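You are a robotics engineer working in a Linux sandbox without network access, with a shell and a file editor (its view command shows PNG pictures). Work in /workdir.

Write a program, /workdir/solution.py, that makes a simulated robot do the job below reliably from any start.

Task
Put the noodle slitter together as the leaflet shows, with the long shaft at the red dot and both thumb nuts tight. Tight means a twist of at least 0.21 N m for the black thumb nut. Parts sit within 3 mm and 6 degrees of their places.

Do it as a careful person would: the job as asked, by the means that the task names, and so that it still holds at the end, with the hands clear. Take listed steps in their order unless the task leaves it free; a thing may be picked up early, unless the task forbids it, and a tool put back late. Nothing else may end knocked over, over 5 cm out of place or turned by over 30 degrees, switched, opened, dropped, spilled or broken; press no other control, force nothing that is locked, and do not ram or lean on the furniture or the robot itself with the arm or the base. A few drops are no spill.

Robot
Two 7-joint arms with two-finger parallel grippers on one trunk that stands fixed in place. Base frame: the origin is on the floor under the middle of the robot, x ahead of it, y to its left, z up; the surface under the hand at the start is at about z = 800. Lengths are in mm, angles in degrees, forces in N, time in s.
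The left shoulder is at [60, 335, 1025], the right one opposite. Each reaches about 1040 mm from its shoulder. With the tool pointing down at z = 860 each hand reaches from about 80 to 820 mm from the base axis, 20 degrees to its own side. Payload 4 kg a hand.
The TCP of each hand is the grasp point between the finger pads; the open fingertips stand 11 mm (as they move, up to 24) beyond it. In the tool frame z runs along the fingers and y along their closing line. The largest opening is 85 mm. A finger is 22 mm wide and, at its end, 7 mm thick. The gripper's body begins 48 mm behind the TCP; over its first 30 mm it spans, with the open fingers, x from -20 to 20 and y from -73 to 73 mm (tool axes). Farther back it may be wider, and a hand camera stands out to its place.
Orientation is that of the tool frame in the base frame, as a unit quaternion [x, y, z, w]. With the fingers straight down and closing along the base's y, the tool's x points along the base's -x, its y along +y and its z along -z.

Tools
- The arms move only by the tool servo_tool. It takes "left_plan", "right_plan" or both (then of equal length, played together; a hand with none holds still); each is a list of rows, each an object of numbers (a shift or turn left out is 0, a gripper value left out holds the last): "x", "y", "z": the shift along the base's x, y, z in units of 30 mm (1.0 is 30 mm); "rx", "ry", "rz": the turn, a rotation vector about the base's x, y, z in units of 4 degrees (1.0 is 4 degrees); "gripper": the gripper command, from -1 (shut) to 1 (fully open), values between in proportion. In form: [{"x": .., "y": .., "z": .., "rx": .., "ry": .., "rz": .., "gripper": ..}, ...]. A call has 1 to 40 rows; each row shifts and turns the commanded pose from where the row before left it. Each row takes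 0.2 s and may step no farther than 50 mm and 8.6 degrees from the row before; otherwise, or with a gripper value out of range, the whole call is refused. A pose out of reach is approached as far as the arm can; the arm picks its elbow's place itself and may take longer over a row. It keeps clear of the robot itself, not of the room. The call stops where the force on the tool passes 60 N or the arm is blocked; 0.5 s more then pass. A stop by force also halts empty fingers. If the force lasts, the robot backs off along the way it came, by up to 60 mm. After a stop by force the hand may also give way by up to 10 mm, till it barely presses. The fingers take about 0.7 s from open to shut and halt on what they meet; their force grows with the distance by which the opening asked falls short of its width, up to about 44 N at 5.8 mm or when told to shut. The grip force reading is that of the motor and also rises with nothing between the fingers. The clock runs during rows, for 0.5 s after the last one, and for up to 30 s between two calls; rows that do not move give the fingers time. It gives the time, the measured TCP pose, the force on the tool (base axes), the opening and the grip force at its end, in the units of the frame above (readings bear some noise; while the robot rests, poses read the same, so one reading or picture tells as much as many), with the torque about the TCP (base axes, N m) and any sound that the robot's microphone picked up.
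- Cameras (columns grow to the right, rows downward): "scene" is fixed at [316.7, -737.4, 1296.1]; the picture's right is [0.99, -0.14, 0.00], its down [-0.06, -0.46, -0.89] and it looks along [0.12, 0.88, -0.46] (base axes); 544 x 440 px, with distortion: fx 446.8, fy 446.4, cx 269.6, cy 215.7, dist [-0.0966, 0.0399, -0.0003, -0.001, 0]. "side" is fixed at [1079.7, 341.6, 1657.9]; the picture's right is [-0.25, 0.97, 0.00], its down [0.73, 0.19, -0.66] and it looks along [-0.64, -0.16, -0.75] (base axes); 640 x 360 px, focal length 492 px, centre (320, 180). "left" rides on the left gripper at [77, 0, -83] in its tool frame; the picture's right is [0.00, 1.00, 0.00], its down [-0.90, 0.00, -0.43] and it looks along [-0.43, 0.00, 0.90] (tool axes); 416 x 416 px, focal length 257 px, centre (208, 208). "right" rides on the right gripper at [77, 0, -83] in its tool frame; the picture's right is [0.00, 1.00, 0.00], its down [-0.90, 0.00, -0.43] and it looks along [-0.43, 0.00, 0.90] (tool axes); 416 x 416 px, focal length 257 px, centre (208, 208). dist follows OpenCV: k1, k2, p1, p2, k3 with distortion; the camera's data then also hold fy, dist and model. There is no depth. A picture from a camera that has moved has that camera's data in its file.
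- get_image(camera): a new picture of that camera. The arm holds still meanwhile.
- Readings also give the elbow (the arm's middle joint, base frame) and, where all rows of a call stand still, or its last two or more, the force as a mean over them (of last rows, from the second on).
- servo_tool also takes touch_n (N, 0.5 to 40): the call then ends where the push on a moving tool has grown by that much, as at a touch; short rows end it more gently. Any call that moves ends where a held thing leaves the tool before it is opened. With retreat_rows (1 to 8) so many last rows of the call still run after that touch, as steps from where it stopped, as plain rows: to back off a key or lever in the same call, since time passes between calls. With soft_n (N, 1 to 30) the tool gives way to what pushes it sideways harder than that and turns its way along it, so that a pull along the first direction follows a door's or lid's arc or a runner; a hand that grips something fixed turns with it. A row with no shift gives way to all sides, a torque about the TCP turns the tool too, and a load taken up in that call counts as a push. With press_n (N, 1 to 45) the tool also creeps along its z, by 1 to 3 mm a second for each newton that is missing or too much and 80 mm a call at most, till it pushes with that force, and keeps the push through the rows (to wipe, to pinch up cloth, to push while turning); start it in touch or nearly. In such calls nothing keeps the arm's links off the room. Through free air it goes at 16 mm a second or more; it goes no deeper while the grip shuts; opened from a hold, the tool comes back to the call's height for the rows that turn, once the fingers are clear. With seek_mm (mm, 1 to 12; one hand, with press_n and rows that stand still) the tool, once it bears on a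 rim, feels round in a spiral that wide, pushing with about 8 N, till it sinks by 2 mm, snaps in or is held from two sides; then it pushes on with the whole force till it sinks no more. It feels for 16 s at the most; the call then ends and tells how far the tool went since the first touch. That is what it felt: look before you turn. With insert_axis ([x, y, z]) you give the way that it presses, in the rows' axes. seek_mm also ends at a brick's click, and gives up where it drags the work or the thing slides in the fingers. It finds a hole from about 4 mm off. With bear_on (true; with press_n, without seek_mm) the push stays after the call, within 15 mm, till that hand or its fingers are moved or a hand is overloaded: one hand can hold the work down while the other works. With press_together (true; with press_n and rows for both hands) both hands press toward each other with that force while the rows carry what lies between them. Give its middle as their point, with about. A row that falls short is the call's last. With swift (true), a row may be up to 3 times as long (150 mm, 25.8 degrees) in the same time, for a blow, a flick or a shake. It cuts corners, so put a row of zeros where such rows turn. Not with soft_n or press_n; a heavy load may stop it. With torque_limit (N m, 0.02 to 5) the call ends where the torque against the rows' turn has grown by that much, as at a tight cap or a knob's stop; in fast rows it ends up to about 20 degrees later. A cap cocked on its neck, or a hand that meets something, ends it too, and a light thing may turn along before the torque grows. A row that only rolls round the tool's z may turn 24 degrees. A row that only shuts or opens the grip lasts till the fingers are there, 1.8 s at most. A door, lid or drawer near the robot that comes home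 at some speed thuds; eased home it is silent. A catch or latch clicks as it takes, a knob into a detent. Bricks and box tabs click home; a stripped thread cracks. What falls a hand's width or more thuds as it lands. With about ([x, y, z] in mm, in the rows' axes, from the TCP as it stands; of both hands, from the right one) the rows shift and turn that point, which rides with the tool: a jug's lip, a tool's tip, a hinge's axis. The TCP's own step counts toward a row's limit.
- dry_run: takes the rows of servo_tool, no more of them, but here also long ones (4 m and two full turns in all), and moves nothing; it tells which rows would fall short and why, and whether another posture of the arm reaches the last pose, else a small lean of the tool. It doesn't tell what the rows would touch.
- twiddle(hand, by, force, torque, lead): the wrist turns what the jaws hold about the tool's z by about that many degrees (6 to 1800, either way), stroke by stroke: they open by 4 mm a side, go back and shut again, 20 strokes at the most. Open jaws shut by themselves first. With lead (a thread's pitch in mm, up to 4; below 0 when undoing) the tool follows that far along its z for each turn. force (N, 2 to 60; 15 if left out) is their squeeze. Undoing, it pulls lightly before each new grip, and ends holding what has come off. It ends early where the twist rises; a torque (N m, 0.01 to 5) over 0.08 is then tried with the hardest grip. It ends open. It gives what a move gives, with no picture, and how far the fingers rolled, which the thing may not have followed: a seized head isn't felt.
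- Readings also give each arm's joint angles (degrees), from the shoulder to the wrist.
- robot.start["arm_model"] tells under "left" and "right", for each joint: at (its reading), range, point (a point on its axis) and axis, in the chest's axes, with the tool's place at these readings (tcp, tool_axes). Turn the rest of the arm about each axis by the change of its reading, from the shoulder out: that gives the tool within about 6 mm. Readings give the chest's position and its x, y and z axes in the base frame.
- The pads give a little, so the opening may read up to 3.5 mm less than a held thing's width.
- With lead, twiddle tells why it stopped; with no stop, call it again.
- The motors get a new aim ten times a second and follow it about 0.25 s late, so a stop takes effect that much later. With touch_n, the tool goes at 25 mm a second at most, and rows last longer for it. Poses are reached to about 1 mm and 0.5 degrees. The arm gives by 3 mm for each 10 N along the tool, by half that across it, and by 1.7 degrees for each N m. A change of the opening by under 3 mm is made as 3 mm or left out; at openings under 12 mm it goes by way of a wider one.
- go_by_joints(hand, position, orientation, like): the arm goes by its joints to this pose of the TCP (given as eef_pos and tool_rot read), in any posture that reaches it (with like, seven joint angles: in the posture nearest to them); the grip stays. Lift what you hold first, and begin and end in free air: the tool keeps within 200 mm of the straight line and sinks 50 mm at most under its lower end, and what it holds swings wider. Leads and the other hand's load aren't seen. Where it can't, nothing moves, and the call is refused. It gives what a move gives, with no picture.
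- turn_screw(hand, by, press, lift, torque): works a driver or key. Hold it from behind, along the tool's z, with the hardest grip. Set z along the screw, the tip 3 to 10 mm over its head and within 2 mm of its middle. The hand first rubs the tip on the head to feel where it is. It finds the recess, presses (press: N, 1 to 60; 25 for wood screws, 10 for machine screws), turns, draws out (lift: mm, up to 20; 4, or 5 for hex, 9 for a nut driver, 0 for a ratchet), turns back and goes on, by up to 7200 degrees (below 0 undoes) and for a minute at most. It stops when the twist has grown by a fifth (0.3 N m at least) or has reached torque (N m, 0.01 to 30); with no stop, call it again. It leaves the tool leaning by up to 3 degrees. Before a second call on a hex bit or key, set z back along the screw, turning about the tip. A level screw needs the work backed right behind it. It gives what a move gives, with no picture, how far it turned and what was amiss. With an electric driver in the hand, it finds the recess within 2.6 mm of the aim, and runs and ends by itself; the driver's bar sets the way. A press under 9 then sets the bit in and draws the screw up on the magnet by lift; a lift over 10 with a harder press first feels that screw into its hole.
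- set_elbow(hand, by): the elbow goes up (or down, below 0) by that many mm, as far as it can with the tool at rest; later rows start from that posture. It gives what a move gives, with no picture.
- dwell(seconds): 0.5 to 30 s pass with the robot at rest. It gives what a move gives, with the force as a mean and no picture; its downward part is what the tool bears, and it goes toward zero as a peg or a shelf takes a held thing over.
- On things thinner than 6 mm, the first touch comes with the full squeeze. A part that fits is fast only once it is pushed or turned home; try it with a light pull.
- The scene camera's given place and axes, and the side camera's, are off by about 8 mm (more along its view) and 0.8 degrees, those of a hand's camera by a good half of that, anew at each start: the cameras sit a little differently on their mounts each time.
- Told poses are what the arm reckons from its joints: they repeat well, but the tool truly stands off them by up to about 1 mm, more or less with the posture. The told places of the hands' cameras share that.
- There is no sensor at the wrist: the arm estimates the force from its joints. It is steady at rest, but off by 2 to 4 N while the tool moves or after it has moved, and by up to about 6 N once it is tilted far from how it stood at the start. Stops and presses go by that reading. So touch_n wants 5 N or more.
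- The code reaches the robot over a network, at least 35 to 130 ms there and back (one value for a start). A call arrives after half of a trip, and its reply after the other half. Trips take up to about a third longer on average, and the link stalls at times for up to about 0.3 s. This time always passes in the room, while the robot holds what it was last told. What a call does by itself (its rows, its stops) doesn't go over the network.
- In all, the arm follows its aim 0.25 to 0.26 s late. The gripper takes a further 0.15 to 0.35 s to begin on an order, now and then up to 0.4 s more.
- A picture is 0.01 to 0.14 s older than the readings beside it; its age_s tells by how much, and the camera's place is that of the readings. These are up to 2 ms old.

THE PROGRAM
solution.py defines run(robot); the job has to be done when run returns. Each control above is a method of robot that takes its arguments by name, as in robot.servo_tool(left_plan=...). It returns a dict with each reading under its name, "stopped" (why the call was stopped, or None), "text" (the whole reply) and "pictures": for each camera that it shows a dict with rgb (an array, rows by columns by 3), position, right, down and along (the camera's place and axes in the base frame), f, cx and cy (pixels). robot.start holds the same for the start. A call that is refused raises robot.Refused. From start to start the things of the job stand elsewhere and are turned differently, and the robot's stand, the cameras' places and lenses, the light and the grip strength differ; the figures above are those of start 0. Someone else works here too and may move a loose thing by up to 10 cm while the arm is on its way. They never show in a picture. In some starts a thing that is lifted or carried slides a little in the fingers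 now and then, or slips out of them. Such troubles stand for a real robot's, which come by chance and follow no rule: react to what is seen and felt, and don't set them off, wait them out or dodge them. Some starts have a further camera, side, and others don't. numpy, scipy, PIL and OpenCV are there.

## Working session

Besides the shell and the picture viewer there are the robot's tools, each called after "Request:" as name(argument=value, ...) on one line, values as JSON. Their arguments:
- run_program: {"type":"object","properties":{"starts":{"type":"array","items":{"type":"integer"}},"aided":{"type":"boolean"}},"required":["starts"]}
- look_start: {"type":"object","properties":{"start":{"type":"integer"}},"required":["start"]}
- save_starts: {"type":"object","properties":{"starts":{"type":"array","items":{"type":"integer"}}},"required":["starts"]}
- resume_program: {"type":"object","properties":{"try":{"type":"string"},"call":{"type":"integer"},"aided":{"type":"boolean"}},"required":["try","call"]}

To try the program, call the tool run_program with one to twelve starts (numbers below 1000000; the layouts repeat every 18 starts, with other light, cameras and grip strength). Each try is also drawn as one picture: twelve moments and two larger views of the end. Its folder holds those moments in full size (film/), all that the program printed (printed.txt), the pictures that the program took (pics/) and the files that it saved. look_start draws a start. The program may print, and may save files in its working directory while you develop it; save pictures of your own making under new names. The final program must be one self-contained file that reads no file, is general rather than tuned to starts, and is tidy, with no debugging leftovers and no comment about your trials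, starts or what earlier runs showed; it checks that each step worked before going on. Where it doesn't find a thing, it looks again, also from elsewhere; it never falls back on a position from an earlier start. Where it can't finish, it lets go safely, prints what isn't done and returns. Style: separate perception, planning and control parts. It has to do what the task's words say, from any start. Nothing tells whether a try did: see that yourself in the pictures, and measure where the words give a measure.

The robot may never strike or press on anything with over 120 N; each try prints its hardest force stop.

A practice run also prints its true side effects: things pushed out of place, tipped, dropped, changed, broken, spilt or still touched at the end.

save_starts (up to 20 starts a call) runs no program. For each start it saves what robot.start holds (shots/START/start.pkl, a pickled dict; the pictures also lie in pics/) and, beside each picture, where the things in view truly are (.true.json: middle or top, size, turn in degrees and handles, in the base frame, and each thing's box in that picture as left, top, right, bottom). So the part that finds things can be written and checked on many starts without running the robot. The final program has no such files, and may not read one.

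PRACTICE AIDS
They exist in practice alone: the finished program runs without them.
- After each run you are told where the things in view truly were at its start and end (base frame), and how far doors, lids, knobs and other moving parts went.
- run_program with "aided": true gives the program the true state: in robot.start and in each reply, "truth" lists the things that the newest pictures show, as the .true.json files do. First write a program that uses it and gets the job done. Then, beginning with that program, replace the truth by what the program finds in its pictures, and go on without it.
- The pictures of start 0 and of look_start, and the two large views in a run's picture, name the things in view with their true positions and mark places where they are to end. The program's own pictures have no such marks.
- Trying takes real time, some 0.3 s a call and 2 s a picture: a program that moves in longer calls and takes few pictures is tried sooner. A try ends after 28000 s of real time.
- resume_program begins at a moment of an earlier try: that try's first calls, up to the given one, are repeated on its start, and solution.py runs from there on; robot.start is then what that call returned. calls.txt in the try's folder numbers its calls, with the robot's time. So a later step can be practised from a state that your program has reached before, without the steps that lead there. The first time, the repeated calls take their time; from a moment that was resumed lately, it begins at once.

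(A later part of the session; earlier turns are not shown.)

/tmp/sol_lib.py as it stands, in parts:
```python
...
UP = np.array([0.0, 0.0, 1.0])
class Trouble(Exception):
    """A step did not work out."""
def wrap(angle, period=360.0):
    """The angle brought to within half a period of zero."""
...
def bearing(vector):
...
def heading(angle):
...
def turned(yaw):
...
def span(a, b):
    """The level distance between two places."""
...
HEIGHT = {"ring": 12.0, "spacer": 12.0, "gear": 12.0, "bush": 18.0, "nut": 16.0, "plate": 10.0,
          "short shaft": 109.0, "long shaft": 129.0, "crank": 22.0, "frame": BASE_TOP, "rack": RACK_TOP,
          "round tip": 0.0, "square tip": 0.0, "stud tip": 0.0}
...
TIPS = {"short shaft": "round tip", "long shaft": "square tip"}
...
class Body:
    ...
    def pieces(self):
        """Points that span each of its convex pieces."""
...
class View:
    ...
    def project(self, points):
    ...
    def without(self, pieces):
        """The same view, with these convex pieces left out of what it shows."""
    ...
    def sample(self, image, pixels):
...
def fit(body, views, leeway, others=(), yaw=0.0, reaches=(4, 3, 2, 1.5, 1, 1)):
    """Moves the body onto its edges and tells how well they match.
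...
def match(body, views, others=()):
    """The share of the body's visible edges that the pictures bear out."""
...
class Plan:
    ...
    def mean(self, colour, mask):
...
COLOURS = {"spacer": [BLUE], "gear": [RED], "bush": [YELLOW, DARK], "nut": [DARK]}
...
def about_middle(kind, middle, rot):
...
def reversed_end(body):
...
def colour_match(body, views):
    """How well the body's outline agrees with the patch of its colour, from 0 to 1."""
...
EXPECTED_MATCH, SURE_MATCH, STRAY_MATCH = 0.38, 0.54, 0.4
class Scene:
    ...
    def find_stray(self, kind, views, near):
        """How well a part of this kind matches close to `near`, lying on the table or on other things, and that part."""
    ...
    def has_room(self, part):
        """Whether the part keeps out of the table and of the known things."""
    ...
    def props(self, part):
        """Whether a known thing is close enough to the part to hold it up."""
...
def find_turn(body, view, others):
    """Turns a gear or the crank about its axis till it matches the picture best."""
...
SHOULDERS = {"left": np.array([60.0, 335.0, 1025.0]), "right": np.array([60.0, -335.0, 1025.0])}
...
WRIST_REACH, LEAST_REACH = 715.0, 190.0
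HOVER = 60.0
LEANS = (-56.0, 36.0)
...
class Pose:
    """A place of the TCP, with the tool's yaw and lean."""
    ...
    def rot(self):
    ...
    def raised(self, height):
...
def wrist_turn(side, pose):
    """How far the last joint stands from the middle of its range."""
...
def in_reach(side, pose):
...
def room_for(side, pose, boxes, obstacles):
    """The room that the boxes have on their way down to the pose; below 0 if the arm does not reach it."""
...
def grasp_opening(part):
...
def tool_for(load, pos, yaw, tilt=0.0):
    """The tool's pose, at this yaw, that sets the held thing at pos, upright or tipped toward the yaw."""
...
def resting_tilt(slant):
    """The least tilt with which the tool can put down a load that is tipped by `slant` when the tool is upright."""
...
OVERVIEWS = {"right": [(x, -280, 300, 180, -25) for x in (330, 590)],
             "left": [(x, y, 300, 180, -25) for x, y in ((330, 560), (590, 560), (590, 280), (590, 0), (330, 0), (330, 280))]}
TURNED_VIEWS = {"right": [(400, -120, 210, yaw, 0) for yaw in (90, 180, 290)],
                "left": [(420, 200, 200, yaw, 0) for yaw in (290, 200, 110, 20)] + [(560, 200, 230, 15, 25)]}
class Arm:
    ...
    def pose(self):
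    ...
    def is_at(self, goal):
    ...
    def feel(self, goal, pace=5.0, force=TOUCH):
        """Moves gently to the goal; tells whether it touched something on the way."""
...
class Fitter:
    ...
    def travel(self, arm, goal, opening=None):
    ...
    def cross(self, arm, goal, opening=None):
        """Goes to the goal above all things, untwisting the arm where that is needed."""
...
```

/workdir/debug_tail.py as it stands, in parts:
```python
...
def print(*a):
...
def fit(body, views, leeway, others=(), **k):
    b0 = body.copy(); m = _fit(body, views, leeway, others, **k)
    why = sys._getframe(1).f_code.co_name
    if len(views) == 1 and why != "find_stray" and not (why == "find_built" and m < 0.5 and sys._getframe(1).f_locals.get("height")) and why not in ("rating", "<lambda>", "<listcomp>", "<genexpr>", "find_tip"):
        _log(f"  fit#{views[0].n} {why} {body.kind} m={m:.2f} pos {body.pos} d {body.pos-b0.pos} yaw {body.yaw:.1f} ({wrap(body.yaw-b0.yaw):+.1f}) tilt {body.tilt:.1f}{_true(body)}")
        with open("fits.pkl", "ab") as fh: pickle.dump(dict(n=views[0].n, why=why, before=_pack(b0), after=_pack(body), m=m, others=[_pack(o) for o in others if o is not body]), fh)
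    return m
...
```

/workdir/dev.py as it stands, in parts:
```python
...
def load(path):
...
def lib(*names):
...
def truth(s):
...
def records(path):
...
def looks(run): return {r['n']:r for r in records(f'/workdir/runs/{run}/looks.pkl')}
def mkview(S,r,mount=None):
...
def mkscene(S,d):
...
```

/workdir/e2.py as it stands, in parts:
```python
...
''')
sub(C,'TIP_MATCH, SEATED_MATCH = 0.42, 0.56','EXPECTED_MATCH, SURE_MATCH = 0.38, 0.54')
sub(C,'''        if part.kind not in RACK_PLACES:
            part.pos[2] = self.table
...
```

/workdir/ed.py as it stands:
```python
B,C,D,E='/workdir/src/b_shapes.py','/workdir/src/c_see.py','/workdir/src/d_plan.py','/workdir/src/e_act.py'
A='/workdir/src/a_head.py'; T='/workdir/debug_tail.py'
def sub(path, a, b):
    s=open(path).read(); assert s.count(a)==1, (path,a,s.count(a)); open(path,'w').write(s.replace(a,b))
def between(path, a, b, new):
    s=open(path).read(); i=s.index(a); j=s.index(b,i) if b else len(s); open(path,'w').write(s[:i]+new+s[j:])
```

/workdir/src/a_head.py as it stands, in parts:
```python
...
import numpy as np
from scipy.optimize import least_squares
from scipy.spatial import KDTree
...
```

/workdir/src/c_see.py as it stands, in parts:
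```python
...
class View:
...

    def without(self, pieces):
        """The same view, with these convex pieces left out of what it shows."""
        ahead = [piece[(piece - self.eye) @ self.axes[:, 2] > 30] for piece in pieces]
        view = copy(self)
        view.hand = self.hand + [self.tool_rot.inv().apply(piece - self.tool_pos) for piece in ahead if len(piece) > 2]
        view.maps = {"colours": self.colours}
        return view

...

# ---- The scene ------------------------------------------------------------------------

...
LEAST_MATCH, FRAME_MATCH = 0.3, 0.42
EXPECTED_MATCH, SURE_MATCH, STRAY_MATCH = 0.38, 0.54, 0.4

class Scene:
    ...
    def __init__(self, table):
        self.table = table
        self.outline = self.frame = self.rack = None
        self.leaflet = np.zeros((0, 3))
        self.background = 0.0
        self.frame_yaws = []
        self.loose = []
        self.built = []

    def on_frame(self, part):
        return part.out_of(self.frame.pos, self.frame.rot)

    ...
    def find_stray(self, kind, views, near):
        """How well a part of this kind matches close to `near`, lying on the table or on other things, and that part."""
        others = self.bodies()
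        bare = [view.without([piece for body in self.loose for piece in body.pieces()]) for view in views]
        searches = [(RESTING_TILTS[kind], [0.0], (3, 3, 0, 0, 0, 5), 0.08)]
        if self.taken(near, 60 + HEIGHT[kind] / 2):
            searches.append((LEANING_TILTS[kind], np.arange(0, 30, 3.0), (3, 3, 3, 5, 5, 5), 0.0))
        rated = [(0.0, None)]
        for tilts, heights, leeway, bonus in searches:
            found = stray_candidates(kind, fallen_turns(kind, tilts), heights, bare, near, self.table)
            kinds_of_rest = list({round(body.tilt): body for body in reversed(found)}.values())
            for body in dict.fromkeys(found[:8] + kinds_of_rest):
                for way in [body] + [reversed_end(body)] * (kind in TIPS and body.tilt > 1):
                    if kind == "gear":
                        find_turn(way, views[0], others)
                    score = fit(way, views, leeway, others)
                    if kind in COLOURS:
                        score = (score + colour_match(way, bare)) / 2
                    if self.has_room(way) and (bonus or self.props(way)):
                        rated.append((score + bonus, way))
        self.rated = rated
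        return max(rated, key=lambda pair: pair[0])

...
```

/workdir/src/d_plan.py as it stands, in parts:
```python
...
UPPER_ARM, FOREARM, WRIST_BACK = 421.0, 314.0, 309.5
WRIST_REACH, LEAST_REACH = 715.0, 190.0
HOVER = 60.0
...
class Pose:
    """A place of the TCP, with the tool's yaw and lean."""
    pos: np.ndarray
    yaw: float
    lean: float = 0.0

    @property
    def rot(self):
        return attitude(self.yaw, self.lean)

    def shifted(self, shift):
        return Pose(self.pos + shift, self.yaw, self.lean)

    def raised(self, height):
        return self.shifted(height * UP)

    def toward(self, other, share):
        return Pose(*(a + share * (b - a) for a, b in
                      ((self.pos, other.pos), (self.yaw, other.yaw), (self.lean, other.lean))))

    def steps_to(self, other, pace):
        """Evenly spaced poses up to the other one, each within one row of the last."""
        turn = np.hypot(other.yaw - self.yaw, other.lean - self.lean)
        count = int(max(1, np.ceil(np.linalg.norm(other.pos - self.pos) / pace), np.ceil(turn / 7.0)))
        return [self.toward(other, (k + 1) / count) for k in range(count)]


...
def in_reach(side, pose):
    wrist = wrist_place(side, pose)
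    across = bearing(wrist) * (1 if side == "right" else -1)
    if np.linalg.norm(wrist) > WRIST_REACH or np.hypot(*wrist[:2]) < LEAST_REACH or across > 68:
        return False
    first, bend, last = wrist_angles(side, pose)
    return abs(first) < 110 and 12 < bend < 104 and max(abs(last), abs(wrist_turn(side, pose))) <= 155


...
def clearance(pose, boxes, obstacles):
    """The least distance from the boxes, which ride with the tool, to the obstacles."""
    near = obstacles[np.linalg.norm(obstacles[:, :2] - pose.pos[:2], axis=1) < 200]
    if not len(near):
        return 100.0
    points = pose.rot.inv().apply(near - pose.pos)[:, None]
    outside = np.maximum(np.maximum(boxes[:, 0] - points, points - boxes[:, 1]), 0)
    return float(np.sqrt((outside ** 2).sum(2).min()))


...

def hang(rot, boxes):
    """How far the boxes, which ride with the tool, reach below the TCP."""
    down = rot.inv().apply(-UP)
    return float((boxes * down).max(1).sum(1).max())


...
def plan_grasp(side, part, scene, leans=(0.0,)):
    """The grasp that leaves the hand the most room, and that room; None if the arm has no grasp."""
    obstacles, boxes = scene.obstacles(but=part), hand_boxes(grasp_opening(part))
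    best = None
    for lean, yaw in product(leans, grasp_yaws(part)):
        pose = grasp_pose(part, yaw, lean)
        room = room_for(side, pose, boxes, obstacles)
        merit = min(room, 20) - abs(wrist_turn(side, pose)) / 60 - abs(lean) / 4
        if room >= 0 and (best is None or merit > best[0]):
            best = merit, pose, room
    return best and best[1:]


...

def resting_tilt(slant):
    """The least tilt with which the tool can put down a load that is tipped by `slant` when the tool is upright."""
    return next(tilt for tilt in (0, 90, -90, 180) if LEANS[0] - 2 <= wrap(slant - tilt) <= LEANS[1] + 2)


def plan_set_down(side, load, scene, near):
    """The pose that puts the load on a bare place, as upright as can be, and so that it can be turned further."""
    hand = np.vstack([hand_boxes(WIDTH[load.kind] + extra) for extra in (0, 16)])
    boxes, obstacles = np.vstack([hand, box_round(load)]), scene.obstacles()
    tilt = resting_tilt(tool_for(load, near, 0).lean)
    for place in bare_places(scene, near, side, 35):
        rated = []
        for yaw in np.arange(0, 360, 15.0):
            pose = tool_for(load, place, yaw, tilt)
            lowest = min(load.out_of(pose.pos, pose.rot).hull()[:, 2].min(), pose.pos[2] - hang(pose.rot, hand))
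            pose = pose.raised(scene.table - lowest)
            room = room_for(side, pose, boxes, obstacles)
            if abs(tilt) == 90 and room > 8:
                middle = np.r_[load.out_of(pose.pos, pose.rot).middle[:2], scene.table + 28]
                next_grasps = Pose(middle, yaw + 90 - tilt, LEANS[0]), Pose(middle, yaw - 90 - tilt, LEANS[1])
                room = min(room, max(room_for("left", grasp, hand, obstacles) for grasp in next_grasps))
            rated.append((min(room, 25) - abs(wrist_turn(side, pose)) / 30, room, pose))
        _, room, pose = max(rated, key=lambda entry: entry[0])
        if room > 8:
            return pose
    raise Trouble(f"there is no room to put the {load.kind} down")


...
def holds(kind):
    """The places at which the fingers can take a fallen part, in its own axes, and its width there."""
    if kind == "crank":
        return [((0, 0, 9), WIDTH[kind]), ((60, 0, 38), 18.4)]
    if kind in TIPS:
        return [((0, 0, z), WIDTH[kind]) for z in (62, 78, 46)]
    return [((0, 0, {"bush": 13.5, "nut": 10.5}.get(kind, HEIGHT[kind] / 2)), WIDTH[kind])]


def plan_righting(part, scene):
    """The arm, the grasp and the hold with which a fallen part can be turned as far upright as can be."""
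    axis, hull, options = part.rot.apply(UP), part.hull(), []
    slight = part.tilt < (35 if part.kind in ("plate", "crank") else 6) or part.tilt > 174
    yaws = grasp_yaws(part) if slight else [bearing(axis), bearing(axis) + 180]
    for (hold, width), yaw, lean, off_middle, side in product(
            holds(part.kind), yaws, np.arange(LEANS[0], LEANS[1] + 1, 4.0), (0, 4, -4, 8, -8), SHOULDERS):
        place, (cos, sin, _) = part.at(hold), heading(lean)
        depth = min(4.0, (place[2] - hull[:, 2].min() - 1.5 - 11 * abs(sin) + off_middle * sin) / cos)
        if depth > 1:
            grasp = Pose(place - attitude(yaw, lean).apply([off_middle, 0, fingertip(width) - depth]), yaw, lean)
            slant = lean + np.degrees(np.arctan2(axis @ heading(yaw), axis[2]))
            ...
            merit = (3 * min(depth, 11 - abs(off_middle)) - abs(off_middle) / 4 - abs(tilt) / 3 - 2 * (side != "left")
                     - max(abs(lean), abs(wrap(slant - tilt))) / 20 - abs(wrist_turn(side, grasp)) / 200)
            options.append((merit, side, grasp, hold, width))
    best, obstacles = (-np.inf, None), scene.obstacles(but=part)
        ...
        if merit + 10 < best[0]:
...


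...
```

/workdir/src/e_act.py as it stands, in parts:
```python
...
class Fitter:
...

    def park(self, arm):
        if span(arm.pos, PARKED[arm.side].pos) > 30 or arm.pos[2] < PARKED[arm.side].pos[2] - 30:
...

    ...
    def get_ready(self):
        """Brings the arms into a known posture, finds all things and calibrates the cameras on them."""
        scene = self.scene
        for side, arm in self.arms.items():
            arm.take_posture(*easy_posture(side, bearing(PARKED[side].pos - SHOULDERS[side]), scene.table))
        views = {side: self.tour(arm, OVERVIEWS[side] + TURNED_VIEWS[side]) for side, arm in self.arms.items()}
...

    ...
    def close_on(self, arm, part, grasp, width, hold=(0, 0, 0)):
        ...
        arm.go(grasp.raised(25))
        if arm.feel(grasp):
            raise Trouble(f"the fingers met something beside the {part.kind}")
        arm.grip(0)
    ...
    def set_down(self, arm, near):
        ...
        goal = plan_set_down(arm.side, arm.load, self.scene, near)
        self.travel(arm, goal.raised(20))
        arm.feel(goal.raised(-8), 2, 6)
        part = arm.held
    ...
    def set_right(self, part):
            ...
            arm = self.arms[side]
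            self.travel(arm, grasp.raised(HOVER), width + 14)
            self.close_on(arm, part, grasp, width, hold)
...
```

View /workdir/v/a.png

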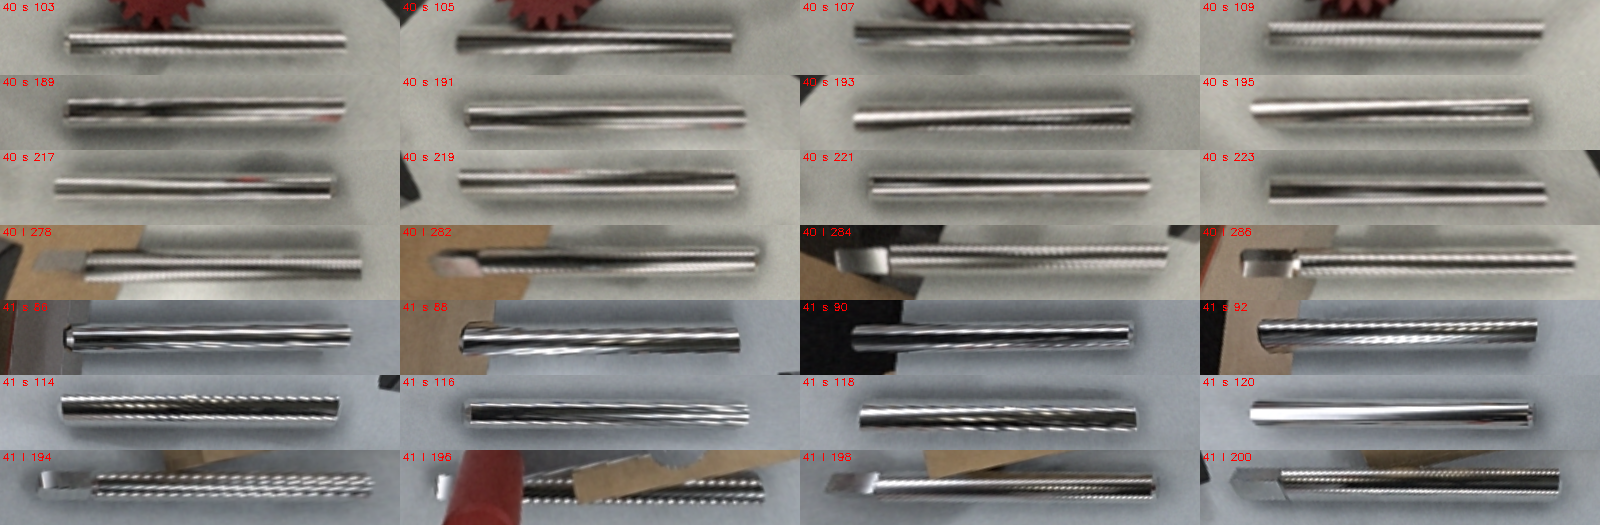

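```bash
cd /workdir && cat > t19.py <<'EOF'
"""band fit of lying shafts"""
from dev import *
from scipy.optimize import minimize
S=lib(); data=pickle.load(open('/tmp/lying.pkl','rb'))
def streaks(v, c=0.05):
    gx,gy=(cv2.Sobel(v.tone.mean(2),cv2.CV_32F,dx,1-dx,scale=1/8) for dx in (1,0))
    g=gx*gx+gy*gy
    return cv2.GaussianBlur(g/(g+c*c),(0,0),0.8)
def band(shaft,views,maps,square=0.5):
    L=S.HEIGHT[shaft.kind]; axis=shaft.rot.apply(S.UP)
    s,t=np.meshgrid(np.arange(-7,L+7.1,2.0),np.arange(-10.5,10.6,1.0))
    inside=(s>0)&(s<L)&(abs(t)<6)
    w=np.where(inside,1.0,-1.0); 
    if shaft.kind=='long shaft': w[inside&(s>107)]=square
    w[~inside&(abs(t)<7)&(s>-2)&(s<L+2)]=0
    num=den=0
    for v,m in zip(views,maps):
        side=np.cross(axis,shaft.middle-v.eye); side/=np.linalg.norm(side)
        px=v.project(shaft.pos+s[...,None]*axis+t[...,None]*side)
        k=v.sample(v.clear,px)
        num+=(w*k*(v.sample(m,px)-0.4)).sum(); den+=(abs(w)).sum()
    return num/den*2
def lay(shaft,views,maps):
    def moved(p):
        return S.about_middle(shaft.kind,shaft.middle+shaft.rot.apply([0,0,3*p[0]])+2*p[1]*S.heading(S.bearing(shaft.rot.apply(S.UP))+90),S.turned(2*p[2])*shaft.rot)
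    r=minimize(lambda p:-band(moved(p),views,maps),np.zeros(3),method='Nelder-Mead',options=dict(initial_simplex=np.vstack([-np.ones(3)/2,np.eye(3)]),xatol=0.1,fatol=1e-3))
    return -r.fun,moved(r.x)
def ends(shaft,views,maps):
    axis=shaft.rot.apply(S.UP); out=[]
    for lo in (2,109):
        s,t=np.meshgrid(np.arange(lo,lo+18.1,1.0),np.arange(-3.5,3.6,0.7)); vals=[]
        for v,m in zip(views,maps):
            side=np.cross(axis,shaft.middle-v.eye); side/=np.linalg.norm(side)
            px=v.project(shaft.pos+s[...,None]*axis+t[...,None]*side); k=v.sample(v.clear,px)
            vals.append((v.sample(m,px)*k).sum()/(k.sum()+1e-6))
        out.append(np.array(vals))
    return out[0]-out[1]
for o in data:
    sc=mkscene(S,o['recs'][0]['state'])
    views=[mkview(S,r) for r in o['recs']]
    views=[v.without([p for b in sc.loose for p in b.pieces()]) for v in views]
    maps=[streaks(v) for v in views]
    res=[]
    t0=time.time()
    for to in (o['to'],o['to']+180):
        b=S.about_middle(o['kind'],np.r_[o['mid'][:2],sc.table+5.9],Rot.from_euler('xyz',[0,90,to],degrees=True))
        res.append(lay(b,views,maps))
    sc_,b=max(res,key=lambda p:p[0]); d=b.middle-o['true']; a=S.heading(o['tyaw']); n=S.heading(o['tyaw']+90); d0=o['mid']-o['true']
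    to=S.bearing(b.rot.apply(S.UP))
    print(o['run'][-2:],o['kind'][0],o['ns'][0],'low' if o['low'] else 'hi ',f"before {d0@a:5.1f} {d0@n:5.1f} {S.wrap(o['to']-o['tyaw'],180):5.1f} | {d@a:5.1f} {d@n:5.1f} {S.wrap(to-o['tyaw'],180):5.1f} to {to:4.0f} sc {res[0][0]:.2f} {res[1][0]:.2f} {time.time()-t0:.2f}s",ends(b,views,[streaks(v,0.1) for v in views]) if o['kind'][0]=='l' else '')
EOF
python3 t19.py
```

```text
40 s 94 hi  before   1.3   6.0   0.0 |  -1.2  -0.2   0.4 to  152 sc 0.39 0.39 0.06s 
40 s 103 low before   2.1   5.1  -1.0 |   0.4  -0.0   0.2 to  -28 sc 0.46 0.46 0.06s 
40 s 151 hi  before   0.8   4.2  -1.0 |  -0.1  -0.2   0.2 to  -28 sc 0.39 0.39 0.06s 
40 s 162 low before  -2.4   5.0  -2.0 |  -0.1  -0.1   0.1 to  152 sc 0.47 0.47 0.07s 
40 s 180 hi  before  -0.9   4.9   0.0 |  -2.0   0.6  -0.9 to   59 sc 0.46 0.46 0.07s 
40 s 189 low before  -0.3   5.1  -1.0 |  -0.9   0.4  -0.2 to   60 sc 0.46 0.46 0.08s 
40 s 208 hi  before  -1.4  -5.7   2.0 |   0.7  -0.4  -0.4 to   44 sc 0.42 0.42 0.06s 
40 s 217 low before   0.9  -5.6   2.0 |   1.7  -0.5  -0.0 to -136 sc 0.48 0.48 0.08s 
40 l 269 hi  before  -1.7  -4.8  -2.0 |  -0.8  -0.4   0.1 to  158 sc 0.42 0.41 0.06s [ 0.34  0.04 -0.15  0.02]
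40 l 278 low before   0.1   3.0   3.0 |   0.6  -0.2   0.2 to  158 sc 0.47 0.46 0.07s [0.32 0.04 0.1  0.37]
40 l 324 hi  before  -2.0  -4.7  -2.0 |  -1.3  -0.4   0.2 to  158 sc 0.39 0.39 0.06s [ 0.35 -0.01 -0.11  0.02]
40 l 335 low before  -0.5   3.0   3.0 |   0.6  -0.3   0.0 to  158 sc 0.47 0.46 0.07s [0.32 0.05 0.13 0.38]
40 l 382 hi  before  -2.1  -4.7  -2.0 |   0.2  -0.1   0.2 to  -22 sc 0.39 0.40 0.06s [-0.3   0.04  0.15  0.01]
40 l 393 low before  -0.1   2.9   3.0 |  -0.1  -0.2   0.1 to  158 sc 0.48 0.47 0.08s [0.35 0.08 0.14 0.38]
40 l 514 hi  before  -2.3  -4.8  -2.0 |  -1.0  -0.2   0.3 to  158 sc 0.40 0.40 0.06s [ 0.33 -0.03 -0.15  0.03]
40 l 523 low before   0.6   3.6   2.0 |   0.2  -0.1   0.1 to  158 sc 0.48 0.47 0.07s [0.37 0.07 0.17 0.36]
41 s 76 hi  before  -0.4  -7.1  -1.0 |  -0.8  -0.4  -0.4 to   -7 sc 0.53 0.53 0.07s 
41 s 86 low before  -0.1   3.0   2.0 |  -1.3  -0.6  -0.6 to  172 sc 0.58 0.58 0.06s 
41 s 105 hi  before  -1.0   3.5   0.0 |  -1.3   0.2   0.4 to -105 sc 0.56 0.56 0.06s 
41 s 114 low before  -0.1   3.9   1.0 |  -1.2   0.0   0.4 to -105 sc 0.50 0.50 0.06s 
41 l 183 hi  before  -0.7  -3.0   0.0 |  -0.6  -1.2   1.0 to -108 sc 0.43 0.41 0.06s [0.23 0.15 0.17 0.32]
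41 l 194 low before   1.3  -3.1 -10.0 |  -1.3  -1.0   0.6 to -108 sc 0.45 0.44 0.08s [0.14 0.12 0.25 0.36]
41 l 234 hi  before  -0.5  -6.3  -6.0 |  -1.9  -0.4   0.1 to -109 sc 0.41 0.41 0.08s [ 0.13  0.31 -0.05 -0.05]
41 l 312 hi  before   0.1  -6.2  -5.0 |  -1.1  -1.2  -0.2 to -109 sc 0.53 0.52 0.08s [-0.12  0.31  0.03  0.2 ]
41 l 321 low before  -0.9   2.5  -1.0 |  -0.1  -1.0   0.2 to -109 sc 0.46 0.44 0.06s [0.33 0.46 0.04 0.22]
41 l 370 hi  before  -0.2  -5.0  -6.0 |  -1.6  -0.8  -0.0 to -109 sc 0.51 0.51 0.08s [-0.13  0.41  0.03  0.1 ]
41 l 379 low before  -0.4  -0.6  -1.0 |  -0.7  -0.9  -0.0 to -109 sc 0.46 0.44 0.06s [0.31 0.47 0.08 0.2 ]
41 l 497 hi  before  -0.8  -2.6  -1.0 |  -1.6  -0.8   0.1 to -109 sc 0.51 0.51 0.06s [-0.09  0.38  0.03  0.05]
41 l 506 low before   0.0  -5.0  -5.0 |  -0.0  -0.8   0.0 to -109 sc 0.46 0.45 0.08s [0.33 0.48 0.05 0.19]
42 s 75 hi  before  -0.5  -6.2  -1.0 |   0.3  -0.3  -0.7 to   22 sc 0.48 0.48 0.07s 
42 s 86 low before  -1.5  -4.4   2.0 |  -0.6  -0.4  -0.4 to   23 sc 0.52 0.52 0.09s 
42 s 104 hi  before  -0.5  -6.1  -2.0 |  -1.0  -0.6   0.2 to  165 sc 0.44 0.44 0.10s 
42 s 113 low before   0.4  -5.1  -1.0 |  -0.3  -0.4  -0.0 to  -15 sc 0.50 0.50 0.10s 
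42 s 134 hi  before   0.1  -0.3 -22.0 |   8.9  -4.1 -23.4 to  179 sc 0.00 0.00 0.07s 
42 s 143 low before  -0.0  -0.8 -22.0 |  10.0  -0.8 -36.2 to  -14 sc 0.02 0.02 0.10s 
```

```bash
cd /workdir && cat > /tmp/e1.py <<'EOF'
import sys; sys.path.insert(0,'/workdir')
from ed import *
sub(A,"import least_squares","import least_squares, minimize")
sub(C,'''    def without(self, pieces):''','''    @property
    def streaks(self):
        """Per pixel, from 0 to 1: how sharply the tone changes there, as it does all over a polished rod."""
        if "streaks" not in self.maps:
            slope = sum(cv2.Sobel(self.tone.mean(2), cv2.CV_32F, dx, 1 - dx, scale=1 / 8) ** 2 for dx in (1, 0))
            self.maps["streaks"] = cv2.GaussianBlur(slope / (slope + 0.06 ** 2), (0, 0), 0.8)
        return self.maps["streaks"]

    def without(self, pieces):''')
sub(C,'''# ---- The scene ---''','''def streak_match(shaft, views):
    """How much streakier than its surroundings the shaft's round part is, and its foot than its other end."""
    length, axis = HEIGHT[shaft.kind], shaft.rot.apply(UP)
    along, across = np.meshgrid(np.arange(-7, length + 7.1, 2.0), np.arange(-10.5, 10.6, 1.0))
    beyond, aside = np.maximum(-along, along - length), np.abs(across)
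    weights = (beyond < 0) * (aside < 6) * np.where(along > 108, 0.5, 1.0) - ((beyond > 2) | (aside > 7))
    ends = (beyond < -2) * (beyond > -20) * (aside < 4) * np.sign(length / 2 - along)
    strip = 0
    for view in views:
        side = np.cross(axis, shaft.middle - view.eye)
        pixels = view.project(shaft.pos + along[..., None] * axis + across[..., None] * side / np.linalg.norm(side))
        strip = strip + view.sample(view.clear, pixels) * (view.sample(view.streaks, pixels) - 0.35) / len(views)
    return tuple(2.5 * float((strip * mask).sum() / np.abs(mask).sum()) for mask in (weights, ends))


def fit_streaks(shaft, views, leeway):
    """Moves a shaft onto the band of its reflections, its smooth square end first; tells how well it matches."""
    scale = np.diag(leeway)[:, np.flatnonzero(leeway)] * 0.7

    def moved(values):
        step = scale @ values
        return about_middle(shaft.kind, shaft.middle + step[:3], Rotation.from_rotvec(step[3:], degrees=True) * shaft.rot)

    simplex = np.vstack([np.full(scale.shape[1], -0.5), np.eye(scale.shape[1])])
    best = moved(minimize(lambda values: -streak_match(moved(values), views)[0], simplex[0], method="Nelder-Mead",
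                          options={"initial_simplex": simplex, "xatol": 0.1, "fatol": 1e-3}).x)
    score, foot_first = streak_match(best, views)
    if shaft.kind == "long shaft" and shaft.tilt > 1 and foot_first < 0:
        best = reversed_end(best)
    shaft.pos, shaft.rot = best.pos, best.rot
    return score


def fit_stray(part, views, bare, leeway, others):
    """Moves a fallen part to where the views show it, and tells how well they match; `bare` leave out other parts."""
    if part.kind in TIPS:
        return fit_streaks(part, bare, leeway)
    if part.kind == "gear":
        find_turn(part, views[0], others)
    score = fit(part, views, leeway, others)
    return (score + colour_match(part, bare)) / 2 if part.kind in COLOURS else score


# ---- The scene ---''')
between(C,'''                for way in [body] + [reversed_end(body)]''','''        self.rated = rated''','''                score = fit_stray(body, views, bare, leeway, others)
                if self.has_room(body) and (bonus or self.props(body)):
                    rated.append((score + bonus, body))
''')
sub(T,'''why != "find_stray"''','''why != "fit_stray"''')
EOF
python3 /tmp/e1.py && cat > t20.py <<'EOF'
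"""find_stray on the shaft sets of 018"""
from dev import *
import re,sys
S=lib()
for run in sorted(glob.glob('runs/018_*')):
    L=looks(run[5:]); seen=[]
    for l in open(run+'/log.txt'):
        m=re.match(r'STRAY (\w+ shaft) (\d+) (\[.*?\]) views (\[.*?\]) (\S+) (.*)',l)
        if not m: continue
        ns=eval(m[4]); near=np.array(eval(m[3]),float); kind=m[1]
        key=(kind,tuple((near[:2]/15).round()),L[ns[0]]['pos'][2]<960 or L[ns[-1]]['pos'][2]<960)
        if key in seen: continue
        seen.append(key)
        sc=mkscene(S,L[ns[-1]]['state']); views=[mkview(S,L[n]) for n in ns]
        t0=time.time(); s,b=sc.find_stray(kind,views,near); dt=time.time()-t0
        T=L[ns[-1]]['truth']; T=T.get('things',[]) if isinstance(T,dict) else T or []
        T=[t for t in T if kind.split()[0] in t['name']]
        alt={}
        for q,w in sc.rated[1:]: k=int(round(w.tilt/10)*10); alt[k]=max(alt.get(k,0),round(q,2))
        print(run[-2:],kind[0],ns[0],'low' if key[2] else 'hi ',f"was {m[5]} now {s:.2f}",b and f"tilt {b.tilt:.0f} to {S.bearing(b.rot.apply(S.UP)):.0f}",T and b and f"err {(b.middle-T[0]['centre']).round(1)} true tilt {T[0]['tilt']}",sorted(alt.items(),key=lambda p:-p[1])[:3],f"{dt:.0f}s",flush=True)
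EOF
timeout 560 python3 t20.py
```

```text
40 s 94 hi  was 0.52 now 0.57 tilt 90 to -28 err [-1.2  0.4 -0.4] true tilt 90 [(90, 0.57), (0, 0.12)] 21s
40 s 103 low was 0.47 now 0.66 tilt 90 to 152 err [ 0.4 -0.2 -0.4] true tilt 90 [(90, 0.66), (0, 0.09)] 21s
40 l 151 hi  was 0.46 now 0.55 tilt 90 to -28 err [ 200.1 -369.    -0.4] true tilt 90 [(90, 0.55), (0, 0.11)] 20s
40 s 151 hi  was 0.51 now 0.56 tilt 90 to -28 err [-0.5 -0.  -0.4] true tilt 90 [(90, 0.56), (100, 0.21), (80, 0.2)] 19s
40 s 180 hi  was 0.49 now 0.65 tilt 90 to 59 err [-1.8 -1.8 -0.4] true tilt 90 [(90, 0.65), (0, 0.08)] 19s
40 s 189 low was 0.49 now 0.66 tilt 90 to 60 err [-0.8 -0.7 -0.4] true tilt 90 [(90, 0.66), (0, 0.09)] 18s
40 s 208 hi  was 0.52 now 0.60 tilt 90 to 44 err [-1.4 -0.7 -0.4] true tilt 90 [(90, 0.6), (0, 0.09)] 19s
40 s 217 low was 0.42 now 0.68 tilt 90 to -136 err [-1.3 -0.6 -0.4] true tilt 90 [(90, 0.68), (0, 0.12)] 18s
40 s 235 hi  was 0.54 now 0.24 tilt 89 to -172 err [  8.   87.4 -38.7] true tilt 0 [(90, 0.24), (40, 0.16), (0, 0.11)] 19s
40 s 244 low was 0.45 now 0.20 tilt 85 to 8 err [-18.7  82.  -39. ] true tilt 0 [(90, 0.2), (80, 0.16), (0, 0.13)] 19s
40 l 253 hi  was 0.40 now 0.25 tilt 88 to -172 err [ 234.1 -291.9   12.8] true tilt 90 [(90, 0.25), (30, 0.12), (0, 0.1)] 21s
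40 l 261 low was 0.28 now 0.19 tilt 91 to 8 err [ 263.6 -288.8    7.7] true tilt 90 [(90, 0.19), (60, 0.14)] 20s
40 l 269 hi  was 0.52 now 0.59 tilt 90 to 158 err [-0.7 -0.2 -0.4] true tilt 90 [(90, 0.59), (0, 0.24)] 22s
40 l 278 low was 0.45 now 0.66 tilt 90 to 158 err [ 0.5 -0.5 -0.4] true tilt 90 [(90, 0.66), (0, 0.18)] 23s
41 s 76 hi  was 0.61 now 0.76 tilt 90 to -7 err [-1.6 -0.1  0.4] true tilt 90 [(90, 0.76), (0, 0.25)] 20s
41 s 86 low was 0.49 now 0.80 tilt 90 to -8 err [-1.7 -0.4  0.4] true tilt 90 [(90, 0.8), (0, 0.26)] 21s
41 s 105 hi  was 0.54 now 0.79 tilt 90 to -105 err [-0.3 -0.2  0.4] true tilt 90 [(90, 0.79), (0, 0.25)] 21s
41 s 114 low was 0.48 now 0.71 tilt 90 to -105 err [-0.2 -0.8  0.4] true tilt 90 [(90, 0.71), (0, 0.15)] 20s
41 s 132 hi  was 0.69 now 0.19 tilt 0 to 0 err [-1.  -0.7  0. ] true tilt 0 [(0, 0.19), (90, 0.11)] 20s
41 s 141 low was 0.58 now 0.23 tilt 0 to 0 err [-1.1 -0.5  0. ] true tilt 0 [(0, 0.23), (90, 0.12)] 20s
41 l 183 hi  was 0.59 now 0.61 tilt 90 to -108 err [ 1.1 -0.3  0.4] true tilt 90 [(90, 0.61), (0, 0.14)] 22s
41 l 194 low was 0.49 now 0.65 tilt 90 to -109 err [ 0.9 -0.4  0.4] true tilt 90 [(90, 0.65), (0, 0.1)] 22s
41 l 234 hi  was 0.61 now 0.60 tilt 90 to -109 err [ 0.2 -1.   0.4] true tilt 90 [(90, 0.6), (80, 0.46), (0, 0.23)] 21s
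41 l 312 hi  was 0.62 now 0.75 tilt 90 to -109 err [ 0.9 -0.9  0.4] true tilt 90 [(90, 0.75), (0, 0.26)] 21s
41 l 321 low was 0.49 now 0.66 tilt 90 to -109 err [ 0.8 -0.4  0.4] true tilt 90 [(90, 0.66), (0, 0.07)] 23s
41 l 497 hi  was 0.59 now 0.73 tilt 90 to -109 err [ 0.5 -1.   0.4] true tilt 90 [(90, 0.73), (0, 0.18)] 21s
42 s 75 hi  was 0.53 now 0.68 tilt 90 to -158 err [ 0.2 -0.3 -0. ] true tilt 90 [(90, 0.68), (0, 0.19)] 19s
```

```bash
cd /workdir && grep -n "blocked\|leant" runs/018_start42/log.txt runs/018_start42/*.txt | cut -c1-330 | head; ls runs/018_start42 runs/018_start42/film; python3 - <<'EOF'
from dev import *
S=lib()
for run in sorted(glob.glob('runs/01[5-8]*')):
    st=records(run+'/states.pkl')[-1][1]; lf=np.array(st['leaflet']); o=np.array(st['outline'])
    print(run[-2:], 'leaflet',lf.min(0).round() if len(lf) else None,lf.max(0).round() if len(lf) else None,'table',o.min(0),o.max(0))
EOF
```

```text
runs/018_start42/log.txt:107:  #345 servo_tool {} pos [544.9, 591.2, 986.9] F [-2.2, -0.9, -1.9] Tz 0.38 w 46.1 stop=row 7 (left hand): the arm was blocked  the left forearm leant on something, up to 22 N | stops so far: 1
runs/018_start42/log.txt:108:>> trouble nut the left arm was stopped: stopped in row 7 (left hand): the arm was blocked; the commanded pose is now the measured one
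runs/018_start42/log.txt:107:  #345 servo_tool {} pos [544.9, 591.2, 986.9] F [-2.2, -0.9, -1.9] Tz 0.38 w 46.1 stop=row 7 (left hand): the arm was blocked  the left forearm leant on something, up to 22 N | stops so far: 1
runs/018_start42/log.txt:108:>> trouble nut the left arm was stopped: stopped in row 7 (left hand): the arm was blocked; the commanded pose is now the measured one
runs/018_start42/printed.txt:4:#345 trouble nut the left arm was stopped: stopped in row 7 (left hand): the arm was blocked; the commanded pose is
runs/018_start42:
background.npy
calls.txt
film
film.png
fits.pkl
log.txt
looks.pkl
pics
printed.txt
solution.py
states.pkl

runs/018_start42/film:
00_0s.png
01_42s.png
02_72s.png
03_163s.png
04_271s.png
05_378s.png
06_587s.png
07_772s.png
08_1114s.png
09_1533s.png
10_1702s.png
11_1949s.png
26 leaflet [638. -45. 800.] [ 834.  408. 1068.] table [ 218. -476.] [918. 816.]
27 leaflet [615.  -1. 800.] [ 832.  457. 1069.] table [ 218. -464.] [918. 816.]
28 leaflet [708.  25. 800.] [ 883.  470. 1068.] table [ 266. -416.] [918. 816.]
29 leaflet [655. -49. 800.] [ 831.  399. 1070.] table [ 214. -516.] [918. 816.]
30 leaflet [744. -51. 799.] [ 919.  395. 1066.] table [ 302. -488.] [918. 816.]
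31 leaflet [725. -61. 800.] [ 886.  380. 1067.] table [ 266. -472.] [918. 816.]
32 leaflet [676. -57. 800.] [ 827.  383. 1071.] table [ 214. -468.] [918. 816.]
33 leaflet [746. -39. 800.] [ 926.  410. 1068.] table [ 302. -520.] [918. 816.]Traceback (most recent call last):
  File "<stdin>", line 4, in <module>
  File "/workdir/dev.py", line 38, in records
    with open(path,'rb') as fh:
         ~~~~^^^^^^^^^^^
FileNotFoundError: [Errno 2] No such file or directory: 'runs/016_start34/states.pkl'
```

```bash
cd /workdir && sed -n 98,108p runs/018_start42/log.txt | cut -c1-300; grep -n "^34[0-6]\|^ *34[0-6]" runs/018_start42/calls.txt | cut -c1-250; python3 - <<'EOF'
from dev import *
S=lib()
st=records('runs/018_start42/states.pkl')[-1][1]; lf=np.array(st['leaflet']); print(lf.min(0),lf.max(0), st['frame'], st['rack'])
ims=[cv2.imread(f) for f in sorted(glob.glob('runs/018_start42/film/*'))[:1]]+[cv2.imread(f) for f in sorted(glob.glob('shots/6/pics/000_s*.png'))]
print([i.shape for i in ims])
H=max(i.shape[0] for i in ims)
cv2.imwrite('v/a.png',np.hstack([cv2.copyMakeBorder(i,0,H-i.shape[0],0,0,0) for i in ims]))
EOF
```

```text
STRAY nut 325 [555.0, 364.0, 808.0] views [319, 321, 323, 325] 0.80 [554.75 364.43 808.09] tilt 180 to -0  [(180, 0.8), (0, 0.72), (40, 0.59), (90, 0.52)]
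STRAY nut 334 [555.0, 364.0, 808.0] views [328, 330, 332, 334] 0.83 [554.82 364.4  808.09] tilt 180 to -0  [(180, 0.83), (0, 0.7), (40, 0.57), (90, 0.5)]
  RIGHTING nut tilt 180: ('left', Pose(pos=array([557.81, 361.42, 827.44]), yaw=np.float64(135.0), lean=np.float64(32.0)), (0, 0, 10.5), 30.0)
  #337 servo_tool {'touch_n': 8.0} pos [558.0, 361.2, 827.8] F [-0.8, 0.9, 0.8] Tz 0.01 w 44.8 stop=  
  #338 grip 0 -> 30.1 pos [557.9 361.1 827.7]
  #341 servo_tool {'touch_n': 6} pos [549.2, 600.7, 821.7] F [-1.4, -0.9, -1.0] Tz 0.28 w 30.1 stop=row 14 (left hand): TOUCH  
  release nut at [-240.77  434.34   17.28]
  #343 grip 46 -> 46.1 pos [548.9 600.6 821.8]
  #344 SET DOWN nut [558.82 583.65 814.71] tilt 90 lean -58
  #345 servo_tool {} pos [544.9, 591.2, 986.9] F [-2.2, -0.9, -1.9] Tz 0.38 w 46.1 stop=row 7 (left hand): the arm was blocked  the left forearm leant on something, up to 22 N | stops so far: 1
>> trouble nut the left arm was stopped: stopped in row 7 (left hand): the arm was blocked; the commanded pose is now the measured one
340:340 1195.0 s servo_tool
341:341 1198.3 s servo_tool
342:342 1199.3 s dwell
343:343 1200.7 s servo_tool
344:344 1202.2 s servo_tool
345:345 1204.1 s servo_tool
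346:346 1209.0 s servo_tool
[704.9 -98.4 800.1] [ 884.6  349.2 1067.6] ('frame', [546.9854539357825, 94.03352048860616, 800.0933333333334], [0.0, 0.0, -0.25801649274504834, 0.9661405122814923]) ('rack', [648.986804569483, 397.2421427087224, 800.0933333333334], [0.0, 0.0, 0.6860504441202374, -0.7275539760886647])
[(400, 640, 3), (440, 544, 3), (360, 640, 3)]
```

View /workdir/v/a.png

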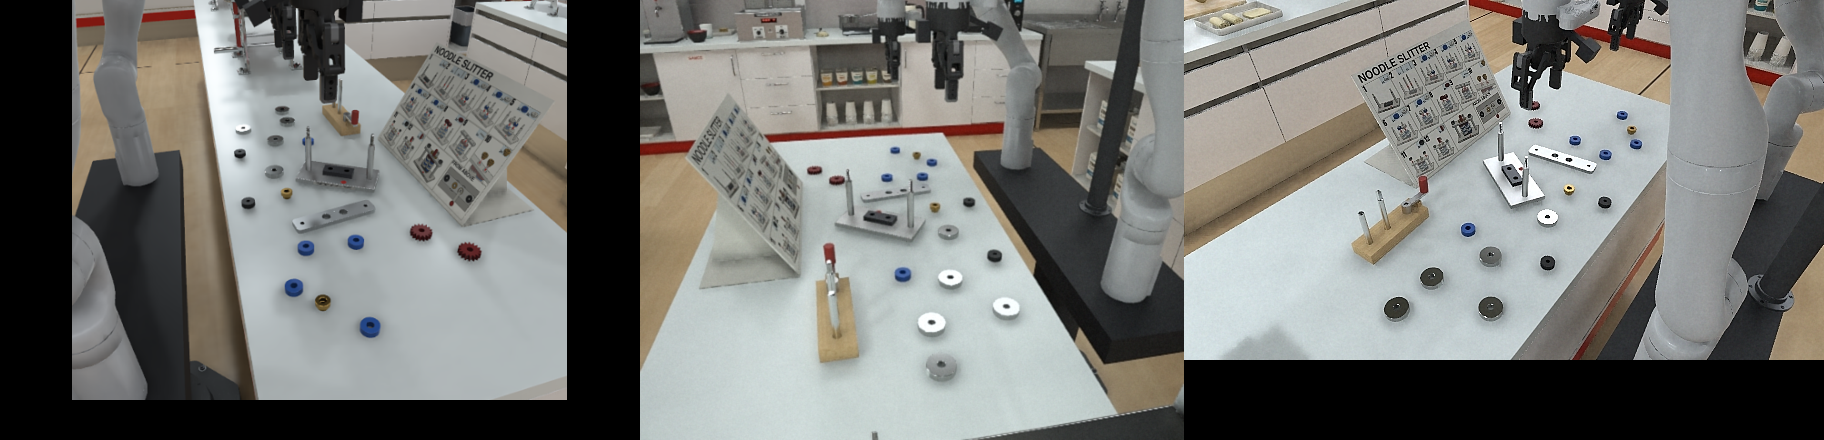

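```bash
cd /workdir && cat > /tmp/e1.py <<'EOF'
import sys; sys.path.insert(0,'/workdir')
from ed import *
sub(C,'''    if part.kind in TIPS:
        return fit_streaks(part, bare, leeway)''','''    if part.kind in TIPS and part.tilt > 1:
        return fit_streaks(part, bare, leeway)''')
sub(C,'''if shaft.kind == "long shaft" and shaft.tilt > 1 and foot_first < 0:''','''if shaft.kind == "long shaft" and foot_first < 0:''')
sub(C,'''                    rated.append((score + bonus, body))
''','''                    rated.append((score + bonus, body))
            if max(score for score, _ in rated) > PLAIN_MATCH:
                break
''')
sub(C,'''EXPECTED_MATCH, SURE_MATCH, STRAY_MATCH = 0.38, 0.54, 0.4''','''EXPECTED_MATCH, SURE_MATCH = 0.38, 0.54
STRAY_MATCH, PLAIN_MATCH = 0.4, 0.64''')
sub(C,'''        self.built = []

''','''        self.built = []
        self.tried = []

''')
sub(D,'''WRIST_REACH, LEAST_REACH = 715.0, 190.0''','''WRIST_REACH, LEAST_REACH, LEAST_SPAN = 715.0, 245.0, 190.0
WRIST_LANE = (-520.0, 700.0)''')
between(D,'''    if np.linalg.norm(wrist) > WRIST_REACH or''','''    first, bend, last = wrist_angles''','''    if not (LEAST_REACH < np.linalg.norm(wrist) < WRIST_REACH and np.hypot(*wrist[:2]) > LEAST_SPAN and across < 68
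            and WRIST_LANE[0] < wrist[1] + SHOULDERS[side][1] < WRIST_LANE[1]):
        return False
''')
sub(D,'''pose.pos[:2], axis=1) < 200]''','''pose.pos[:2], axis=1) < 200 + 4 * abs(pose.lean)]''')
sub(D,'''def hang(rot, boxes):''','''def repeats(side, pose, scene):
    """How often the hand has already set to work in about this pose."""
    return sum(side == hand and span(pose.pos, other.pos) < 25 and abs(wrap(pose.yaw - other.yaw)) < 20
               and abs(pose.lean - other.lean) < 10 for hand, other in scene.tried)


def hang(rot, boxes):''')
sub(D,'''abs(wrist_turn(side, pose)) / 60 - abs(lean) / 4
''','''abs(wrist_turn(side, pose)) / 60 - abs(lean) / 4 - 5 * repeats(side, pose, scene)
''')
between(D,'def resting_tilt','def plan_set_down','''def resting_tilt(slant, slack=0.0):
    """The least tilt with which the tool can put down a load that is tipped by `slant` when the tool is upright."""
    return next(tilt for tilt in (0, 90, -90, 180) if LEANS[0] - slack <= wrap(slant - tilt) <= LEANS[1] + slack)


''')
sub(D,'''resting_tilt(tool_for(load, near, 0).lean)''','''resting_tilt(tool_for(load, near, 0).lean, 4)''')
sub(D,'''            room = room_for(side, pose, boxes, obstacles)
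            if abs(tilt) == 90''','''            room = -1 if repeats(side, pose, scene) else room_for(side, pose, boxes, obstacles)
            if abs(tilt) == 90''')
sub(D,"for z in (62, 78, 46)]","for z in (62, 78, 46, 94, 32)]")
sub(D,'''                     - max(abs(lean), abs(wrap(slant - tilt))) / 20 - abs(wrist_turn(side, grasp)) / 200)''','''                     - max(abs(lean), abs(wrap(slant - tilt))) / 20 - abs(wrist_turn(side, grasp)) / 200
                     - span(place, part.middle) / 20 - 10 * repeats(side, grasp, scene))''')
sub(E,'''        scene = self.scene
        self.travel(arm, grasp.raised(HOVER), grasp_opening(part))
        skew''','''        scene = self.scene
        self.approach(arm, grasp, HOVER, grasp_opening(part))
        skew''')
sub(E,'''    def park(self, arm):''','''    def approach(self, arm, goal, height, opening=None):
        """Travels to a pose above the goal; should the work there fail, later plans prefer another pose."""
        self.scene.tried.append((arm.side, goal))
        self.travel(arm, goal.raised(height), opening)

    def park(self, arm):''')
sub(E,'''        self.travel(arm, goal.raised(20))
''','''        self.approach(arm, goal, 20)
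''')
sub(E,'''            self.travel(arm, grasp.raised(HOVER), width + 14)''','''            self.approach(arm, grasp, HOVER, width + 14)''')
sub(E,'''        if arm.feel(grasp):
            raise Trouble(f"the fingers met something beside the {part.kind}")''','''        if arm.feel(grasp) or not arm.is_at(grasp):
            raise Trouble(f"the fingers did not get down beside the {part.kind}")''')
EOF
python3 /tmp/e1.py && python3 build.py dev && python3 - <<'EOF'
from dev import *
S=lib()
for side in ('left','right'):
    for x,y,h,yaw,lean in S.OVERVIEWS[side]+S.TURNED_VIEWS[side]: print(side,x,y,S.in_reach(side,S.Pose(np.array([x,y,800.+h]),yaw,lean)),end='; ')
print()
for s in range(18):
    T=truth(s); P=np.array([t['centre'] for t in T if 'centre' in t]); 
    print(s,P.min(0)[:2],P.max(0)[:2],min(S.span(p,S.SHOULDERS['left']) for p in P).__round__())
EOF
```

```text
left 330 560 True; left 590 560 True; left 590 280 True; left 590 0 True; left 330 0 True; left 330 280 False; left 420 200 True; left 420 200 True; left 420 200 True; left 420 200 True; left 560 200 True; right 330 -280 False; right 590 -280 True; right 400 -120 True; right 400 -120 True; right 400 -120 True; 
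0 [ 313. -276.] [708. 628.] 253
1 [ 335. -372.] [624. 564.] 302
2 [243. -68.] [616. 670.] 208
3 [ 244. -198.] [606. 606.] 328
4 [ 268. -210.] [656. 584.] 298
5 [ 347. -149.] [807. 675.] 323
6 [ 356. -350.] [710. 523.] 307
7 [ 321. -263.] [673. 612.] 284
8 [ 272. -296.] [562. 593.] 236
9 [ 269. -287.] [575. 592.] 243
10 [ 285. -189.] [625. 655.] 339
11 [ 312. -246.] [614. 533.] 267
12 [ 418. -339.] [664. 570.] 358
13 [ 300. -273.] [646. 630.] 319
14 [ 253. -232.] [644. 638.] 261
15 [ 361. -381.] [697. 496.] 324
16 [ 261. -341.] [702. 490.] 223
17 [ 404. -239.] [735. 570.] 396
```

```bash
cd /workdir && sed -i 's/715.0, 245.0, 190.0/715.0, 233.0, 190.0/' src/d_plan.py && python3 build.py dev && cp -r src old/src_019
```

```text
(no output)
```

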